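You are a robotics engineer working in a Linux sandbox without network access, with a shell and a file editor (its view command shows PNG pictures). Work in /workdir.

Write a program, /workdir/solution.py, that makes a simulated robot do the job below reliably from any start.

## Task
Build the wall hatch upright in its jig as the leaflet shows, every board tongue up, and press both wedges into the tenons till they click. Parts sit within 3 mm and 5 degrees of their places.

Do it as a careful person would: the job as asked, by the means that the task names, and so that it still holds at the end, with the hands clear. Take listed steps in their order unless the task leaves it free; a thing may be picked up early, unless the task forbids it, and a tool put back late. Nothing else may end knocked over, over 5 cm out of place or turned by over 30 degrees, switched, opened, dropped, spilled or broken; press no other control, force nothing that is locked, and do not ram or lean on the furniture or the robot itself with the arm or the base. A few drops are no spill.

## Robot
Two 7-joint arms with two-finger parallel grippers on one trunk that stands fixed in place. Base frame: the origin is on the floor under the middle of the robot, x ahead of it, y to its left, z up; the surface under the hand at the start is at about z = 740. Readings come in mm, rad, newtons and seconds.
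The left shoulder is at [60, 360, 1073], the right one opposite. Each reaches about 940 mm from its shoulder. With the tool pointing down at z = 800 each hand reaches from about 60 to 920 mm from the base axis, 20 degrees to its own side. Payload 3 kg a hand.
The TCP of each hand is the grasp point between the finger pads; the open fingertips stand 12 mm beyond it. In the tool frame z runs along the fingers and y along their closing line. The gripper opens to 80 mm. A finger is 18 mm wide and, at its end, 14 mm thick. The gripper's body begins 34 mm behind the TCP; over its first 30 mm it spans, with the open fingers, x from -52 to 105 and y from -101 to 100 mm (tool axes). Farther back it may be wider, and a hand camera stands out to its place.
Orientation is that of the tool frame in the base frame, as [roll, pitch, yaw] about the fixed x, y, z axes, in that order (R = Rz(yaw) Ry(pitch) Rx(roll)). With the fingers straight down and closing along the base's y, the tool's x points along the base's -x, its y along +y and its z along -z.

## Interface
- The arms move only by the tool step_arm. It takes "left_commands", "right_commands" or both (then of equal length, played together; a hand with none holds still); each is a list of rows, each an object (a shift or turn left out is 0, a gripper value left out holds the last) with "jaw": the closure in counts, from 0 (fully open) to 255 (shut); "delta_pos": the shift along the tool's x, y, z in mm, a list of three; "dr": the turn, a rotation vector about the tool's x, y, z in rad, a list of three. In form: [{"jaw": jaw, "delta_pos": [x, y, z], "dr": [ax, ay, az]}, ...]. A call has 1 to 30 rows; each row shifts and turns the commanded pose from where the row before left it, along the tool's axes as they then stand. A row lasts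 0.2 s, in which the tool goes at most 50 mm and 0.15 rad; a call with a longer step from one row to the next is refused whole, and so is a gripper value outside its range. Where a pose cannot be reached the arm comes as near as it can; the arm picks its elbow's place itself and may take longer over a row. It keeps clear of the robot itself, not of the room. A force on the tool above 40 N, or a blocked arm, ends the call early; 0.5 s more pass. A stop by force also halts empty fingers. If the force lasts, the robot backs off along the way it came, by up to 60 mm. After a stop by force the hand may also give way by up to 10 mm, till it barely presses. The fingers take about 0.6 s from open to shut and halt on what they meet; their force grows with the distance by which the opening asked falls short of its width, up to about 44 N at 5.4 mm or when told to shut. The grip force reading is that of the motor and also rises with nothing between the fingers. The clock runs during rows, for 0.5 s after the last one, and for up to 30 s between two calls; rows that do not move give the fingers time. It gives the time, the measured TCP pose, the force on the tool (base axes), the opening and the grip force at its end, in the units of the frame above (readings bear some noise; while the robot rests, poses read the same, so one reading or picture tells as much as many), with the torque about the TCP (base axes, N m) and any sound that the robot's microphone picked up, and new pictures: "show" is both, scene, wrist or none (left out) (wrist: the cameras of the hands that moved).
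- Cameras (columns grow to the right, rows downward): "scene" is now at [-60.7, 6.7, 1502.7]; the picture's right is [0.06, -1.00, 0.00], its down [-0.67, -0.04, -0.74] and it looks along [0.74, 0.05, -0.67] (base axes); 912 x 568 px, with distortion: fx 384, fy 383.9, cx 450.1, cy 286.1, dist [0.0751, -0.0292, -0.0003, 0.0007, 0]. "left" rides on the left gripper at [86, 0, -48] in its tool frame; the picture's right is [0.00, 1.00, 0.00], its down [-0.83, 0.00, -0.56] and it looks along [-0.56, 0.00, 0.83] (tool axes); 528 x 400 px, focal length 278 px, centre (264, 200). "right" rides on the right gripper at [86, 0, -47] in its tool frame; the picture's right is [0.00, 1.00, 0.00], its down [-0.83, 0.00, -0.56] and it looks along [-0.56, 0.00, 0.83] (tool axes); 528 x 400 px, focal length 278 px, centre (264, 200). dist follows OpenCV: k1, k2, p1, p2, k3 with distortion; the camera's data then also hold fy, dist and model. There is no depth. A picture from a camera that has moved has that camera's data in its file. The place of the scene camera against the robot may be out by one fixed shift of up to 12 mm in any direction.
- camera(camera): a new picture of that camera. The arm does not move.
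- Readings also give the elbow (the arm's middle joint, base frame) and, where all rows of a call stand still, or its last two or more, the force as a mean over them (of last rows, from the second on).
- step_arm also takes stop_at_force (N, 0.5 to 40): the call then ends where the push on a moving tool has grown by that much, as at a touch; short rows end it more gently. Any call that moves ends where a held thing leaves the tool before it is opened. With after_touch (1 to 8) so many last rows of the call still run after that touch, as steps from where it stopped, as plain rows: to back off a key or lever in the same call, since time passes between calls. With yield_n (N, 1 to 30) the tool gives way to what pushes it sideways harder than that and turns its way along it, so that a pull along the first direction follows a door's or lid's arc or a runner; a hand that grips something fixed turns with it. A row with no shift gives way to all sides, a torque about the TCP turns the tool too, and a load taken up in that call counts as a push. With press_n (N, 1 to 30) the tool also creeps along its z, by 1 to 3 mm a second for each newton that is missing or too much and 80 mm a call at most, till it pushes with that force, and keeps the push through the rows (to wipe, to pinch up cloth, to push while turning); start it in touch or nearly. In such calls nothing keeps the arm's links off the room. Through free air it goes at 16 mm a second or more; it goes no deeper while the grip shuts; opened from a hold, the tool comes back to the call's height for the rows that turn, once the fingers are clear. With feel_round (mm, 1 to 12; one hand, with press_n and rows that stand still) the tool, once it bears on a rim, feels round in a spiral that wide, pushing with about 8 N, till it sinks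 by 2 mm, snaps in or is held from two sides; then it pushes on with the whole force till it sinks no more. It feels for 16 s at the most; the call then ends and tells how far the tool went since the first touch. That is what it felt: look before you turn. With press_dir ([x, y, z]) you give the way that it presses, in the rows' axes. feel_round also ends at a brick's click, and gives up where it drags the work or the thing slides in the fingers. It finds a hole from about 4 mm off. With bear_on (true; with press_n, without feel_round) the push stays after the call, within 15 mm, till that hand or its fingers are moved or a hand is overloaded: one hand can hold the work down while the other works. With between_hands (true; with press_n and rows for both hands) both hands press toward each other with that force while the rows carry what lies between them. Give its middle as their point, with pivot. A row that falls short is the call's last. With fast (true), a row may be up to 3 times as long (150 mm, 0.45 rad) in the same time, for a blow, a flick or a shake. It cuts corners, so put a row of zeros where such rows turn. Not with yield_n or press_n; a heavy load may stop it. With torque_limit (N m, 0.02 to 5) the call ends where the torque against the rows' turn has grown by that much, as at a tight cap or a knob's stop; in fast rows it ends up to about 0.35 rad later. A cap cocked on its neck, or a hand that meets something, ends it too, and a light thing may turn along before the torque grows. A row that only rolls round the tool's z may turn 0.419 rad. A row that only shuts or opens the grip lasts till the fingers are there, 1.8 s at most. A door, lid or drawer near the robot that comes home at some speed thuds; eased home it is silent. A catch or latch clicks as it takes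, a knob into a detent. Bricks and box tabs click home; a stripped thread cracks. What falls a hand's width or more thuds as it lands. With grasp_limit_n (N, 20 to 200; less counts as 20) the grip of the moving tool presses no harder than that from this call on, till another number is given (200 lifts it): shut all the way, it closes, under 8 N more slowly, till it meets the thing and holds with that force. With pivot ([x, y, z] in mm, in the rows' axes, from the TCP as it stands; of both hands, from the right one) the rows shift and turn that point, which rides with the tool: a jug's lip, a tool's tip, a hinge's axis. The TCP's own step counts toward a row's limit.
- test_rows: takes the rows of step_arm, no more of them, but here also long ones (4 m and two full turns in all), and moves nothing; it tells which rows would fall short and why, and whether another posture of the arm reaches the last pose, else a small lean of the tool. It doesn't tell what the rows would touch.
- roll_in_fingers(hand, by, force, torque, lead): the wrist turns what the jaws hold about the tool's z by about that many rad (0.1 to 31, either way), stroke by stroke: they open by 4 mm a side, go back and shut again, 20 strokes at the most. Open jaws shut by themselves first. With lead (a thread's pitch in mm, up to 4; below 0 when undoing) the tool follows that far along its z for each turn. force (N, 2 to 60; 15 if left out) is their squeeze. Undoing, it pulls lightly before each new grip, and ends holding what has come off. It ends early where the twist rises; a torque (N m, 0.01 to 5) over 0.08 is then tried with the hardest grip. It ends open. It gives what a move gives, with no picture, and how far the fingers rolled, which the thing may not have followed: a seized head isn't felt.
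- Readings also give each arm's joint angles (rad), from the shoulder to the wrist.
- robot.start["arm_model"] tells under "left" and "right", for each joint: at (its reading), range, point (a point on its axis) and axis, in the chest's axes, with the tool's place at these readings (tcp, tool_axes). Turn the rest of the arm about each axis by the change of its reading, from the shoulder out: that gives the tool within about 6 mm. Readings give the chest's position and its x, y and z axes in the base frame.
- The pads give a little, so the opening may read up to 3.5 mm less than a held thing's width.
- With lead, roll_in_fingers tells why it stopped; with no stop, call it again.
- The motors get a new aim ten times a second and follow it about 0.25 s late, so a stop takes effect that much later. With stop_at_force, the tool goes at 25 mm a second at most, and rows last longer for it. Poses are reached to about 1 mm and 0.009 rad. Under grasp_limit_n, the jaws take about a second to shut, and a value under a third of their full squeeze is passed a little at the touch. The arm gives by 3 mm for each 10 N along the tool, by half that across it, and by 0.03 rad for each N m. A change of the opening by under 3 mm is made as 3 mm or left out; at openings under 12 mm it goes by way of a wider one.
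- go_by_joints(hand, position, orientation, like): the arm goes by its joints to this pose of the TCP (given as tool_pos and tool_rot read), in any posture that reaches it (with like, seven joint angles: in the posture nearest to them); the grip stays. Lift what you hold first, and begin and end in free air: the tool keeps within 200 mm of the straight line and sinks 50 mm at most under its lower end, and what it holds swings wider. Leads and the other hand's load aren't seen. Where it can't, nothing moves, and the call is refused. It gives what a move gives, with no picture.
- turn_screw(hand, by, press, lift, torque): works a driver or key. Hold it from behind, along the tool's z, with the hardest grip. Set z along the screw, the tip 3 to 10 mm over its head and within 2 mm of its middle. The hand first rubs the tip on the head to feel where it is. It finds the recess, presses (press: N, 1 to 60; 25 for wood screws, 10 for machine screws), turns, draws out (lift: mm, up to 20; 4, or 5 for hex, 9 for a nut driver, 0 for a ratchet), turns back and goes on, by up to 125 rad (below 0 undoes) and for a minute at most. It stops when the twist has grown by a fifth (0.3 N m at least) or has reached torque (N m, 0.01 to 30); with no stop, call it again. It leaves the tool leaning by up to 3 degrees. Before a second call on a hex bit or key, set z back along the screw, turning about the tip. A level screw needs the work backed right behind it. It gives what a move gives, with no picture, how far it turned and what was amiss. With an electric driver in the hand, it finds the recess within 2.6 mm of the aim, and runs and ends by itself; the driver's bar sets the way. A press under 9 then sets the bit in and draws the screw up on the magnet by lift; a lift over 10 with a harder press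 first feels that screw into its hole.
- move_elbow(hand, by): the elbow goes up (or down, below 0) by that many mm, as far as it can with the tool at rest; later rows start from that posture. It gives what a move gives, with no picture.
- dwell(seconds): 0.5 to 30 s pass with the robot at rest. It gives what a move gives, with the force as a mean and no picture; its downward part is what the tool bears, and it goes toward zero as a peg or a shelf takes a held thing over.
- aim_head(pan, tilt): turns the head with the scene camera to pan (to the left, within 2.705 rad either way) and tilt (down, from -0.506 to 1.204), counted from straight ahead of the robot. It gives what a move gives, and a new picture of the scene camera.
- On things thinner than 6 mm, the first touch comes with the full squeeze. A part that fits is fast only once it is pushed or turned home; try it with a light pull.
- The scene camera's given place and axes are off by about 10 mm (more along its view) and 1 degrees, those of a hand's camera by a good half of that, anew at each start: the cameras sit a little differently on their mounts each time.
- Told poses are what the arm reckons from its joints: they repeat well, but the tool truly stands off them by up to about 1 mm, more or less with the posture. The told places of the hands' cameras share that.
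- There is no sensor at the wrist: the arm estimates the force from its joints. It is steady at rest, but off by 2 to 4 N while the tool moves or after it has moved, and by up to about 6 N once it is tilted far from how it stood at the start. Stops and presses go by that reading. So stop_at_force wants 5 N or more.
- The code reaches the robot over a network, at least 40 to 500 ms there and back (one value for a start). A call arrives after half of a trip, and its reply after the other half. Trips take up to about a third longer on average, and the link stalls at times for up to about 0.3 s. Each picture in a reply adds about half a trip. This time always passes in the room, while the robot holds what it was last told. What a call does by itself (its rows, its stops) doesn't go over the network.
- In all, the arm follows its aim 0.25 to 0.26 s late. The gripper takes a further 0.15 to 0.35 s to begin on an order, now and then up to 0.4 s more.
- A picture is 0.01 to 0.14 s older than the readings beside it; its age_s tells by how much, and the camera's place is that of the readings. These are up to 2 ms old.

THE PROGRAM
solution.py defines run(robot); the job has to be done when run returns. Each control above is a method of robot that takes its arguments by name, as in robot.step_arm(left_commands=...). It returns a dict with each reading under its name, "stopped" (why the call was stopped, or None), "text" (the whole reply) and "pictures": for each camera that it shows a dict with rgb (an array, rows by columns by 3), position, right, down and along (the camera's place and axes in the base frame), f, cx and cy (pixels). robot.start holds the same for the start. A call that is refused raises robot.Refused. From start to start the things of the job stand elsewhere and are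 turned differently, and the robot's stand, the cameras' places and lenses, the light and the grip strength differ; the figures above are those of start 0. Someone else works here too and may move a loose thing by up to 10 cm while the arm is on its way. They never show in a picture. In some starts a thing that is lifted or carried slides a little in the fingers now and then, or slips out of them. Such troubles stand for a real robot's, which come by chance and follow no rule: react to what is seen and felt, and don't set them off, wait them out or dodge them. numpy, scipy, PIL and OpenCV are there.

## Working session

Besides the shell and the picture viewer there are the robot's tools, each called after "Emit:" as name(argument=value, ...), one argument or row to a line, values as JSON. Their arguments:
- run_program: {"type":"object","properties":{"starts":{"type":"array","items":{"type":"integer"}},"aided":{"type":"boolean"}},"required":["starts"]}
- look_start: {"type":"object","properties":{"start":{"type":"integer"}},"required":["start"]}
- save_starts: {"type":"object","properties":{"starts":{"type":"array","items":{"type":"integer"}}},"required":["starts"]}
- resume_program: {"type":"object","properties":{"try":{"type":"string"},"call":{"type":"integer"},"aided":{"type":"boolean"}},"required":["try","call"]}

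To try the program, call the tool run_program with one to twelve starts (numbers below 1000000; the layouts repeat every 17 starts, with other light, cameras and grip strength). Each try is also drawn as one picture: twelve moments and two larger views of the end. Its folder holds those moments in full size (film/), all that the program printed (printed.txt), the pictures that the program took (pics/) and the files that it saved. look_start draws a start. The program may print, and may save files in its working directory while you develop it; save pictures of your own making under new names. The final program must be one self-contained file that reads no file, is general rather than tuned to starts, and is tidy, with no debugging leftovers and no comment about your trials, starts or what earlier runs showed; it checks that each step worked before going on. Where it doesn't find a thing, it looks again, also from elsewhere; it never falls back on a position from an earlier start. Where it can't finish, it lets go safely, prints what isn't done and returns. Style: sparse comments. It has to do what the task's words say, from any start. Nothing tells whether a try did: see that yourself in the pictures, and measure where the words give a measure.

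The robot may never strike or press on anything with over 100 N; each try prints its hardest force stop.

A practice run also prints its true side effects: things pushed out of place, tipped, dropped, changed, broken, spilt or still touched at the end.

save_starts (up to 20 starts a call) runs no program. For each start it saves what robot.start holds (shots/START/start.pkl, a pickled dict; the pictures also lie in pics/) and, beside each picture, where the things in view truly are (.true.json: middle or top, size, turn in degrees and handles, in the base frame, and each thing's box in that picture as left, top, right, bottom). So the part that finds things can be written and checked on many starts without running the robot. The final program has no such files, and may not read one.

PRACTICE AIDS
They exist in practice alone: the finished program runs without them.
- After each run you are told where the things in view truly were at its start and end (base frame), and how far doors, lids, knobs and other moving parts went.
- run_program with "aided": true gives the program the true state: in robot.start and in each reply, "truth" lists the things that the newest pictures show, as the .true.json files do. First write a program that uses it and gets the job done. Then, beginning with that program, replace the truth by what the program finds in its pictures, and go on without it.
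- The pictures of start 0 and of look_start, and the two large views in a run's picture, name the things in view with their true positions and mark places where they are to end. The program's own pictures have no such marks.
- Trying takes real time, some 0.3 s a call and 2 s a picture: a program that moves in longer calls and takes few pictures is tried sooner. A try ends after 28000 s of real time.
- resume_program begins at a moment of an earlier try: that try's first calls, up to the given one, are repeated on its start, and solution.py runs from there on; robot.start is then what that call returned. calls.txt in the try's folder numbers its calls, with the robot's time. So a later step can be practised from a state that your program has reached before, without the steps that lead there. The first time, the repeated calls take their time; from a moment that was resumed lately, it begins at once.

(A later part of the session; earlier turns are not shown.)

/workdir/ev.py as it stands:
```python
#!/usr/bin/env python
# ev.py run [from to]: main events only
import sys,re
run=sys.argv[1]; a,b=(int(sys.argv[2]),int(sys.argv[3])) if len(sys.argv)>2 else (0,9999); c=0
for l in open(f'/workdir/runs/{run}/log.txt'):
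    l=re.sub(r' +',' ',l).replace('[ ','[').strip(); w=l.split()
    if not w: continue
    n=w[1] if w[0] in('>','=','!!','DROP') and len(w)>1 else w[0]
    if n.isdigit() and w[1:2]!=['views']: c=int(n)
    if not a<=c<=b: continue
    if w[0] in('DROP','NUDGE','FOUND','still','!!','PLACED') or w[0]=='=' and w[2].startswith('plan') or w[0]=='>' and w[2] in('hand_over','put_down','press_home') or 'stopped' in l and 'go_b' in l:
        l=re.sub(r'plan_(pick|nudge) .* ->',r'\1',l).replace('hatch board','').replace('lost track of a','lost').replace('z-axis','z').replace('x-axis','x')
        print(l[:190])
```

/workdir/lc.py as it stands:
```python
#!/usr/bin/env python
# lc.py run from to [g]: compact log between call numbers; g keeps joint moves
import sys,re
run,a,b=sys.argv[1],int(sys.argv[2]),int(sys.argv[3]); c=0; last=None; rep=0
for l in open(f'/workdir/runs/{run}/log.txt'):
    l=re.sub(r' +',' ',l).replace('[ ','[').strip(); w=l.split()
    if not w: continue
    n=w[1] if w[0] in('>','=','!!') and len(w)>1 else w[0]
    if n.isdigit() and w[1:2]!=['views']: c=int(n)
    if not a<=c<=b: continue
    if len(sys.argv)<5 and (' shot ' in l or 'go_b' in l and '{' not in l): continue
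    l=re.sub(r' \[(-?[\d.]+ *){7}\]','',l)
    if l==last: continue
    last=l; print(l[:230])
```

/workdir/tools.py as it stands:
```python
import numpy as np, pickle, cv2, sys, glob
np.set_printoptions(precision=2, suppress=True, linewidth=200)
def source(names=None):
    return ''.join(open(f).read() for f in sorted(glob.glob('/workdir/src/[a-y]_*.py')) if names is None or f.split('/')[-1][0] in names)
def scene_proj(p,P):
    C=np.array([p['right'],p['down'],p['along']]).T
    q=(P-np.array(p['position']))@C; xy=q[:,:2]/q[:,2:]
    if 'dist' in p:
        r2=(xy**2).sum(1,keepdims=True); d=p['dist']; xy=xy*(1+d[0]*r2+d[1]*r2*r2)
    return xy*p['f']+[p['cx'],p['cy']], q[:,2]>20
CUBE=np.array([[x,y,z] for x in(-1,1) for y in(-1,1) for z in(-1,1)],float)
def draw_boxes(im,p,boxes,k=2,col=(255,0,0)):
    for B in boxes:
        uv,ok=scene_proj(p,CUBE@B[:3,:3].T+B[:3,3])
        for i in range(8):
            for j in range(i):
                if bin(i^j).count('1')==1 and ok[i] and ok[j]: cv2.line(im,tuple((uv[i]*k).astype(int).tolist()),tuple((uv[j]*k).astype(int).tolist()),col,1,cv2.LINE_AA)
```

View /workdir/runs/039_start113/film.png

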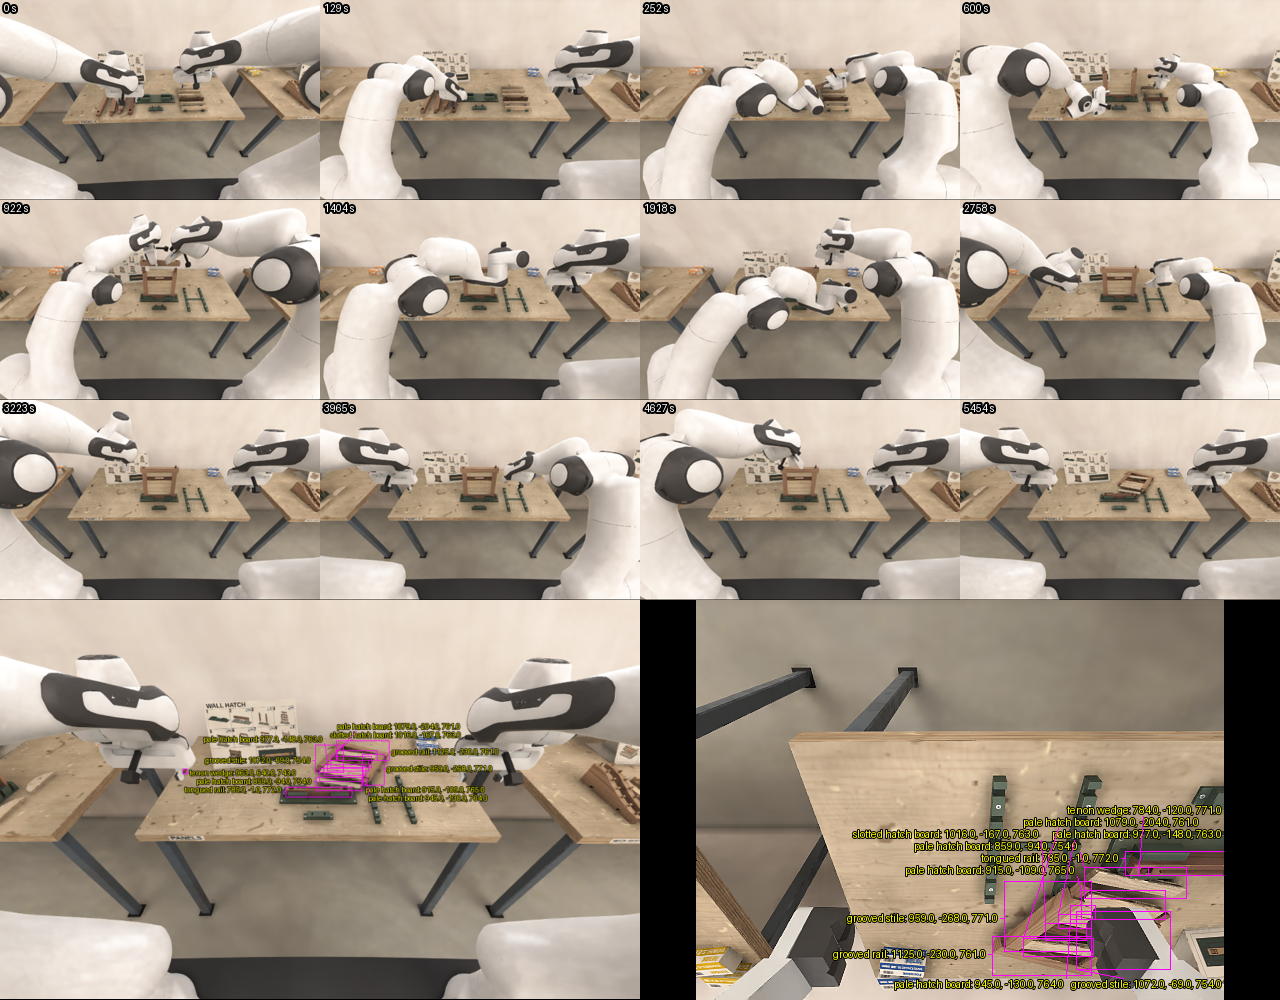

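```bash
cd /workdir && ./lc.py 039_start113 588 735 | cut -c1-215 | grep -v "pale board\|rail\[.*E(\|stile\[.*E(" | head -150; grep -n "heard" runs/039_start113/log.txt | sed 's/  */ /g' | cut -c1-60,100-330 | tail -22
```

```text
588 1048.0 l step [719.1, -90.9, 1026.3] w 79.9 [2.6, 3.8, -6.3]
2 views wedge[785.2 -114.9 1074.7] E(103 0.73 0.74 1.00)
in hand change wedge[785.2 -114.9 1074.7] 2.9s
truth tenon wedge [784.0, -115.0, 1074.0] -90.0 1
590 1050.1 r step [784.0, -116.7, 1093.5] w 12.5 [-3.3, 0.3, -1.5]
591 1051.4 r step [784.2, -116.7, 1079.9] w 12.5 [-0.8, -0.8, 0.0]
592 1052.8 r step [783.9, -117.1, 1075.5] w 12.5 [0.1, -0.2, 0.3] {'stopped in row 2 (right hand)': "the force on the tool changed by as much as was asked; the commanded pose now lies on the row's line, as far along
= 592 lower right 1063.5 9 -> 12.0
593 1063.2 r step [787.6, -118.2, 1056.9] w 12.5 [-2.2, 0.1, 2.4] {'the right tool went since the first touch': [3.9, -1.2, -18.6], 'stopped in row 3 (right hand)': 'it sank and bears again, or is held from two side
= 593 lower right 1063.5 9 -> -6.6
> 593 measure right [[stile[785.1 -112.4 894.8] grooved rail[785.5 -0.5 1020.1]]] {'stay': True}
2 views wedge[787.8 -118.4 1038. ] E(26 nan nan 1.00)
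in hand change wedge[787.8 -118.4 1038. ] 0.2s
truth tenon wedge [788.0, -118.0, 1037.0] -90.0 1
= 595 lower right 1061.5 16 -> -4.6
= 595 enter right right wedge 1055.5 6 -> True
596 1064.7 r step [787.5, -118.5, 1056.3] w 24.5 [-1.9, -1.0, 0.5]
597 1065.7 r step [787.6, -118.7, 1078.9] w 24.5 [-1.4, 0.8, 0.6]
> 597 confirm right wedge wedge[786.9 -116.5 1036.3] left
DROP 597 blind right wedge
!! 597 confirm Lost lost track of a wedge
> 597 search [left wedge right wedge]
> 597 look_round 330
612 1097.0 r step [831.7, -266.6, 941.2] w 79.9 [-1.8, 0.2, 1.0]
6 views wedge[661.8 24.7 764.6] E(44 0.45 0.55 0.95)
6 views wedge[785.2 115.1 1036.2] E(0 nan nan nan)
6 views wedge[786.9 -116.5 1036.3] E(0 nan nan nan)
6 views wedge[660.7 -24.9 765.6] E(-27 0.15 0.21 0.00)
6 views wedge[795.1 12.8 948.2] E(0 nan nan nan)
6 views wedge[774.1 66.7 951.7] E(0 nan nan nan)
6 views wedge[788.2 8. 948.6] E(0 nan nan nan)
6 views wedge[796.7 19.1 935.8] E(0 nan nan nan)
still missing ['wedge'] [('tenon wedge', [785.0, -117.0, 1037.0], -91.0, 0)]
> 621 look_round 220
6 views wedge[660.3 23.8 765.4] E(71 0.61 0.75 0.99)
6 views wedge[785.2 115.1 1036.2] E(0 nan nan nan)
6 views wedge[786.9 -116.5 1036.3] E(0 nan nan nan)
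6 views wedge[660.3 -24.8 765.1] E(-37 0.16 0.06 0.00)
6 views wedge[811.7 -88.8 909.3] E(0 nan nan nan)
6 views wedge[813.1 -86.5 903.1] E(0 nan nan nan)
6 views wedge[815.4 -89.5 905.6] E(0 nan nan nan)
still missing ['wedge'] [('tenon wedge', [785.0, -117.0, 1037.0], -91.0, 0)]
> 643 look_round 169.0
6 views wedge[660.5 24. 764.8] E(22 0.54 0.45 0.81)
6 views wedge[784.6 115.2 1034.2] E(-29 0.16 0.28 0.97)
6 views wedge[786.5 -116.5 1036.1] E(14 nan nan 1.00)
6 views wedge[661. -24.8 765.4] E(0 0.39 0.15 0.00)
still missing ['wedge'] [('tenon wedge', [785.0, -117.0, 1037.0], -91.0, 0)]
> 660 look_round 169.0
6 views wedge[661.3 24.5 764.7] E(13 0.42 0.43 0.75)
6 views wedge[785.3 115.1 1036.1] E(-7 nan nan 0.56)
6 views wedge[786.5 -115.7 1037.5] E(58 0.39 0.50 1.00)
6 views wedge[660. -24.8 765.3] E(1 nan 0.27 0.00)
still missing ['wedge'] [('tenon wedge', [785.0, -117.0, 1037.0], -91.0, 0)]
= 680 plan_pick [wedge[661.3 24.5 764.7]] [left wedge right wedge] 1.0 -> [wedge[661.3 24.5 764.7] right 3 0 ..5]
> 680 grasp wedge[661.3 24.5 764.7] right 3 0 . 9
683 1227.9 r step [661.8, 24.5, 840.8] w 21.6 [-0.6, -0.8, 0.4]
> 683 check_pick right wedge[661.3 24.5 764.7]
1 views wedge[660.3 23.9 764.7] E(30 0.70 0.81 1.00)
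685 1229.7 r step [660.7, 24.5, 839.9] w 21.6 [-1.1, -0.5, -0.9]
686 1232.7 r step [660.3, 25.0, 784.6] w 21.6 [-1.9, 0.3, -1.0]
687 1233.8 r step [660.3, 25.0, 784.7] w 12.5 [-1.8, 0.3, -1.1]
688 1235.6 r step [660.7, 25.0, 839.8] w 12.5 [-1.3, -0.7, -1.9]
> 688 measure right [] {}
1 views wedge[660.7 24.7 819.8] E(62 0.85 0.84 1.00)
in hand change wedge[660.7 24.7 819.8] 0.1s
truth tenon wedge [661.0, 25.0, 820.0] -90.0 0
> 689 insert right right wedge . [0. 0. 0.] 6
> 692 measure right [[stile[786.3 -112.4 894.8] grooved rail[787. -0.3 1020.1]] 0.8] {}
700 1259.2 l step [628.1, 179.0, 916.4] w 79.9 [-0.2, -0.4, -1.9]
701 1260.8 l step [645.3, 169.6, 931.3] w 79.9 [-0.3, 2.6, -1.0]
702 1262.1 l step [662.4, 153.3, 947.2] w 79.9 [0.7, 1.8, -2.6]
703 1263.5 l step [675.8, 127.5, 961.7] w 79.9 [1.4, 2.5, -2.0]
704 1265.6 l step [684.6, 96.2, 975.2] w 79.9 [0.4, 3.6, -3.9]
705 1267.0 l step [688.7, 57.9, 987.3] w 79.9 [1.0, 3.3, -2.6]
3 views wedge[787.4 -115.8 1075.4] E(112 0.67 0.54 0.99)
in hand change wedge[787.4 -115.8 1075.4] 4.5s
truth tenon wedge [787.0, -117.0, 1075.0] -92.0 1
708 1269.8 r step [786.0, -117.2, 1094.8] w 12.5 [-1.8, -0.5, 1.8]
709 1271.0 r step [786.3, -117.1, 1094.0] w 12.5 [-1.1, 0.0, -1.1] {'heard': 'snap', 'stopped in row 1 (right hand)': "the force on the tool changed by as much as was asked; the commanded pose now lies on the row's 
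710 1272.2 r step [786.7, -117.8, 1093.2] w 12.5 [-2.0, 0.4, 16.3]
711 1273.1 r step [787.1, -117.9, 1093.5] w 12.5 [-2.6, -0.1, -0.8]
> 711 measure right [] {}
1 views wedge[787.6 -118.3 1073.7] E(68 0.70 0.74 1.00)
in hand change wedge[787.6 -118.3 1073.7] 0.1s
truth tenon wedge [787.0, -118.0, 1074.0] -91.0 1
> 712 insert right right wedge . [0. 0. 0.] 0
> 713 measure right [[stile[786.6 -112.6 894.8] grooved rail[787.2 -0.7 1020. ]] 0.8] {}
2 views wedge[788.6 -116.4 1074.7] E(103 0.74 0.65 0.98)
in hand change wedge[788.6 -116.4 1074.7] 0.3s
truth tenon wedge [787.0, -117.0, 1074.0] -91.0 1
716 1275.6 r step [785.6, -116.4, 1093.6] w 12.5 [-0.9, 0.3, -0.4]
717 1276.8 r step [785.5, -115.9, 1093.6] w 12.5 [-1.5, 0.6, -0.3] {'stopped in row 1 (right hand)': "the force on the tool changed by as much as was asked; the commanded pose now lies on the row's line, as far alon
718 1278.0 r step [785.2, -115.9, 1093.4] w 12.5 [-2.1, 1.0, 18.6]
719 1278.9 r step [785.4, -116.1, 1093.6] w 12.5 [-0.1, 1.2, 0.1]
> 719 measure right [] {}
1 views wedge[786.4 -117.6 1074.2] E(69 0.68 0.70 1.00)
in hand change wedge[786.4 -117.6 1074.2] 0.1s
truth tenon wedge [785.0, -117.0, 1074.0] -91.0 0
> 720 insert right right wedge . [0. 0. 0.] 0
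> 721 measure right [[stile[786.2 -112.3 894.8] grooved rail[786.6 -0.4 1020.1]] 0.8] {}
2 views wedge[786.9 -115.1 1074.5] E(99 0.74 0.62 0.98)
in hand change wedge[786.9 -115.1 1074.5] 0.3s
truth tenon wedge [786.0, -116.0, 1074.0] -91.0 0
724 1281.4 r step [785.4, -116.0, 1093.9] w 12.5 [-0.4, 1.7, -1.3]
725 1282.5 r step [785.1, -116.0, 1093.9] w 12.5 [-0.1, -0.1, -1.6] {'stopped in row 1 (right hand)': "the force on the tool changed by as much as was asked; the commanded pose now lies on the row's line, as far alo
726 1283.7 r step [784.8, -115.7, 1093.4] w 12.5 [0.6, -0.9, 17.9]
727 1284.7 r step [784.8, -115.8, 1093.6] w 12.5 [0.4, -1.0, 1.4]
> 727 measure right [] {}
1 views wedge[786. -117.1 1074.2] E(65 0.70 0.66 1.00)
in hand change wedge[786. -117.1 1074.2] 0.1s
truth tenon wedge [785.0, -116.0, 1074.0] -91.0 0
> 728 insert right right wedge . [0. 0. 0.] 6
> 729 measure right [[stile[786.1 -111.9 894.8] grooved rail[786.4 0. 1020.1]] 0.8] {}
2 views wedge[786.9 -114.8 1074.6] E(98 0.74 0.63 0.98)
in hand change wedge[786.9 -114.8 1074.6] 0.4s
truth tenon wedge [786.0, -115.0, 1074.0] -91.0 1
732 1287.2 r step [784.5, -116.0, 1093.9] w 12.5 [0.6, -1.5, -1.1]
733 1288.4 r step [784.1, -115.9, 1093.9] w 12.5 [0.1, 0.5, 0.1] {'stopped in row 1 (right hand)': "the force on the tool changed by as much as was asked; the commanded pose now lies on the row's line, as far along 
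734 1289.5 r step [784.2, -115.9, 1093.5] w 12.5 [-1.0, -0.7, 19.3]
735 1290.5 r step [785.4, -115.6, 1093.6] w 12.5 [-0.6, 0.4, 1.5]
> 735 put_down right
1159: 709 1271.0 r step [786.3, -117.1, 1094.0] w 12.5 [-1.11.43 -1.28] {'heard': 'snap', 'stopped in row 1 (right hand)': "the force on the tool changed by as much as was asked; the commanded pose now lies on the row's line, as far along as the tool got"}
2164: 1336 2422.8 r step [784.0, -124.4, 1067.7] w 0.0 [-6.91.41 1.06] {'heard': 'thud', 'stopped in row 3 (right hand)': 'the held thing left the tool; the commanded pose is now the measured one'}
4369: 2730 5011.0 r go_b [813.1, -186.0, 1064.8] w 12.7 [-1.3 1.46 -1.22] {'heard': 'pop', 'stops so far': '2, the hardest at 40 N', 'stopped (right hand)': 'the force on the tool passed its limit at 40 N (the readings are from after the stop); the commanded pose is now the measured one'}
4374: 2733 5014.8 r go_b [802.0, -159.2, 1094.8] w 12.7 [-1.06 1.55 -1.23] {'heard': 'thud', 'stops so far': '3, the hardest at 40 N'}
4453: 2773 5079.0 r step [785.2, -127.3, 1049.6] w 24.1 [-5. 1.38 -2.11] {'heard': 'thud', 'stops so far': '3, the hardest at 40 N'}
```

```bash
cd /workdir && ./ev.py 039_start113 1400 3000 | grep -v "^still" | cut -c1-220; cat off.py | head -80
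```

```text
FOUND wedge[963.3 641.3 742.6] span [-0.96 -0.24 0.14] up [0. -0.99 0.14] ('tenon wedge', [963.0, 640.0, 743.0], 13.0, 85)
= 1752 pick None
= 1752 nudge None
FOUND wedge[963.7 642.6 741.7] span [-0.97 -0.21 0.11] up [-0. 0.99 0.11] ('tenon wedge', [963.0, 640.0, 743.0], 13.0, 85)
= 1809 pick None
= 1809 pick None
= 1809 nudge None
FOUND wedge[962.8 641. 743.1] span [-0.97 -0.23 0.13] up [-0. 0.99 0.13] ('tenon wedge', [963.0, 640.0, 743.0], 13.0, 85)
= 1866 pick None
= 1866 nudge None
FOUND wedge[963. 642. 742.2] span [-0.97 -0.21 0.1 ] up [-0. 0.99 0.1 ] ('tenon wedge', [963.0, 640.0, 743.0], 13.0, 85)
= 1926 pick None
= 1926 pick None
= 1926 nudge None
FOUND wedge[962.8 641.6 742.8] span [-0.97 -0.22 0.11] up [0. -0.99 0.11] ('tenon wedge', [963.0, 640.0, 743.0], 13.0, 85)
= 1988 pick None
= 1988 nudge None
FOUND wedge[963.5 642.8 742.1] span [-0.97 -0.23 0.11] up [-0. 0.99 0.11] ('tenon wedge', [963.0, 640.0, 743.0], 13.0, 85)
= 2047 pick None
= 2047 pick None
= 2047 nudge None
FOUND wedge[962.7 641.8 742. ] span [-0.97 -0.2 0.11] up [0. -0.99 0.11] ('tenon wedge', [963.0, 640.0, 743.0], 13.0, 85)
FOUND wedge[785.6 -114.3 1035.4] span [-0. -0.03 1. ] up [0. 0.03 1. ] ('tenon wedge', [785.0, -116.0, 1036.0], -90.0, 0)
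> 2110 press_home wedge[785.6 -115. 1035.9] [0. 0. 0.] 0.4
> 2122 press_home wedge[785.9 -114.7 1035.6] [0. 0. 0.] 0.0
> 2138 press_home wedge[785.9 -114.6 1035.8] [0. 0. 0.] 0.3
!! 2152 confirm Lost lost wedge
= 2235 pick None
= 2235 pick None
= 2235 nudge None
FOUND wedge[963.3 641.9 741.7] span [-0.97 -0.23 0.11] up [-0. 0.99 0.11] ('tenon wedge', [963.0, 640.0, 743.0], 13.0, 85)
= 2297 pick None
= 2297 nudge None
FOUND wedge[963.3 641.8 742.2] span [-0.97 -0.22 0.09] up [-0.16 -0.98 0.09] ('tenon wedge', [963.0, 640.0, 743.0], 13.0, 85)
= 2359 pick None
= 2359 pick None
= 2359 nudge None
FOUND wedge[962.6 641.2 742.7] span [-0.97 -0.22 0.11] up [0. -0.99 0.11] ('tenon wedge', [963.0, 640.0, 743.0], 13.0, 85)
= 2420 pick None
= 2420 nudge None
FOUND wedge[963.4 642.2 741.2] span [-0.97 -0.22 0.11] up [-0. 0.99 0.11] ('tenon wedge', [963.0, 640.0, 743.0], 13.0, 85)
FOUND wedge[785.3 -115.4 1035.3] span [-0. -0.02 1. ] up [0. 0.02 1. ] ('tenon wedge', [785.0, -116.0, 1036.0], -90.0, 0)
> 2485 press_home wedge[785.2 -116. 1035.6] [0. 0. 0.] 0.1
> 2501 press_home wedge[785.7 -115.2 1035.5] [0. 0. 0.] 0.1
> 2518 press_home wedge[785.8 -114.7 1035.6] [0. 0. 0.] 0.1
!! 2532 confirm Lost lost wedge
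FOUND wedge[773. -62.1 1013.7] span [0.07 -1. 0.05] up [1. 0. 0.05] ('tenon wedge', [785.0, -116.0, 1036.0], -90.0, 0)
= 2609 pick None
= 2609 nudge [wedge[773. -62.1 1013.7] [771.6 -162.3 1012.8] [right . .] True]
NUDGE True from [773. -62. 1014.] [0.07 -1. 0.05] press [758. -60. 1024.] [0.17 -0.03 -0.98] way [0. -119. 0.] to [773. -181. 1014.] [0.07 -1. 0.05]
FOUND wedge[785.4 -115.7 1035.2] span [-0. -0.02 1. ] up [0. 0.02 1. ] ('tenon wedge', [785.0, -116.0, 1036.0], -90.0, 0)
= 2693 pick [wedge[785.4 -115.7 1035.2] right 5 0 ..5]
!! 2711 not made out
> 2724 hand_over right [left wedge right wedge]
!! 2724 hand_over Trouble no way to pass the wedge to the other hand
> 2726 hand_over right [left wedge right wedge]
!! 2726 hand_over Trouble no way to pass the wedge to the other hand
> 2726 put_down right
2727 5006.7 r go_b [794.5, -158.9, 1079.5] w 12.6 [-0.4, 0.8, 2.0] [0.27 0.85 0.01 0.75 -0.04 1.56 -1.23] {'stops so far': '1, the hardest at 40 N', 'stopped (right hand)': 'the force on the
!! 2728 put_down Trouble the right arm was stopped on its way
> 2728 put_down right
2730 5011.0 r go_b [813.1, -186.0, 1064.8] w 12.7 [-1.6, 0.5, 0.3] [0.23 0.84 0.01 0.82 -0.03 1.46 -1.22] {'heard': 'pop', 'stops so far': '2, the hardest at 40 N', 'stopped (right hand)': '
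!! 2731 put_down Trouble the right arm was stopped on its way
> 2731 put_down right
2732 5013.6 r go_b [823.0, -208.5, 1058.0] w 12.7 [-1.2, 1.5, -1.1] [0.21 0.87 -0.02 0.78 -0.01 1.46 -0.98] {'stops so far': '3, the hardest at 40 N', 'stopped (right hand)': 'the force on t
!! 2733 put_down Trouble the right arm was stopped on its way
> 2733 put_down right
FOUND wedge[654.8 -436.5 742.7] span [-0.84 0.54 0.1 ] up [0. -0.99 0.1 ] ('tenon wedge', [655.0, -436.0, 743.0], 147.0, 85)
= 2748 pick [wedge[654.8 -436.5 742.7] right 107 0 ..5]
!! 2778 locate_seated Lost lost wedge
= 2864 pick None
= 2864 pick None
= 2864 nudge None
FOUND wedge[963. 641.8 742.7] span [-0.97 -0.23 0.12] up [-0. 0.99 0.12] ('tenon wedge', [963.0, 640.0, 743.0], 13.0, 85)
= 2922 pick None
= 2922 nudge None
FOUND wedge[962.6 641.6 743. ] span [-0.97 -0.23 0.1 ] up [0.15 0.98 0.1 ] ('tenon wedge', [963.0, 640.0, 743.0], 13.0, 85)
= 2982 pick None
= 2982 pick None
= 2982 nudge None
from tools import *
import time, json, os
exec(source())
BYNAME={k.name:k for k in [JIG,HOLDER,RACK,*PARTS]}
class R:
    class Refused(Exception): pass
def six(T): return np.r_[T[:3,3],np.degrees(rotation_vector(T[:3,:3]))].round(2)
def job_at(f):
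    r=R(); r.start=pickle.load(open('shots/0/start.pkl','rb'))
    J=Job(r); d=pickle.load(open(f,'rb')); J.d=d
    J.things=[Thing(BYNAME[n],p) for n,p in d['things']]; J.jig=J.things[0]
    J.unseen=[]; J.sides=(-480,480); J.last_seen=J.jig.middle
    for k in ('front','table','unexplored','sides'):
        if k in d: setattr(J,k,d[k])
    J.placed.update({n:J.things[i] for n,i in d.get('placed',{}).items()})
    for a in J.arms:
        s=d['arms'][a.name]; a.q,a.pose,a.aim,a.width,a.mount,a.bench_tint=s['q'],s['pose'],s['pose'],s['width'],s['mount'],s['tint']
        if s['load'] is not None: a.hold(J.things[s['load']],inv(J.things[s['load']].pose)@a.pose)
    return J
def load(f,like=None):
    J=job_at(f); d=J.d; a=J.arms[d['cam']=='right']; p=dict(d['picture']); p['rgb']=cv2.imdecode(p['rgb'],1); a.picture=p
    if like is not None:
        b=like.arms[d['cam']=='right']; a.mount,a.bench_tint=b.mount,b.bench_tint
    v=a.view_from(a.pose,a.width); v.J=J; v.arm=a; v.name=f; v.d=d
    return v
def draw(v,things,k=2,others=None):
    im=cv2.resize(np.ascontiguousarray(v.rgb[...,::-1]),None,fx=k,fy=k,interpolation=cv2.INTER_CUBIC)
    for t in things:
        px=v.outline(t,things if others is None else others,12/k).pixels
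        for p in px: cv2.circle(im,tuple((((p+.5)*k-.5)*16).round().astype(int).tolist()),10,(0,255,255) if t.kind.colour==GREEN else (255,0,0),-1,cv2.LINE_AA,4)
    cv2.putText(im,v.name.split('/')[-1][:-4],(4,14),0,.45,(0,0,255),1,cv2.LINE_AA)
    return im
def grid(ims,cols,out='v/a.png'):
    ims=list(ims)
    while len(ims)%cols: ims.append(ims[0]*0)
    cv2.imwrite(out,np.vstack([np.hstack(ims[i:i+cols]) for i in range(0,len(ims),cols)]))
def pk(run,n): return glob.glob(f'runs/{run:03d}_*/{n:03d}_*.pkl' if isinstance(run,int) else f'runs/{run}/{n:03d}_*.pkl')[0]
```

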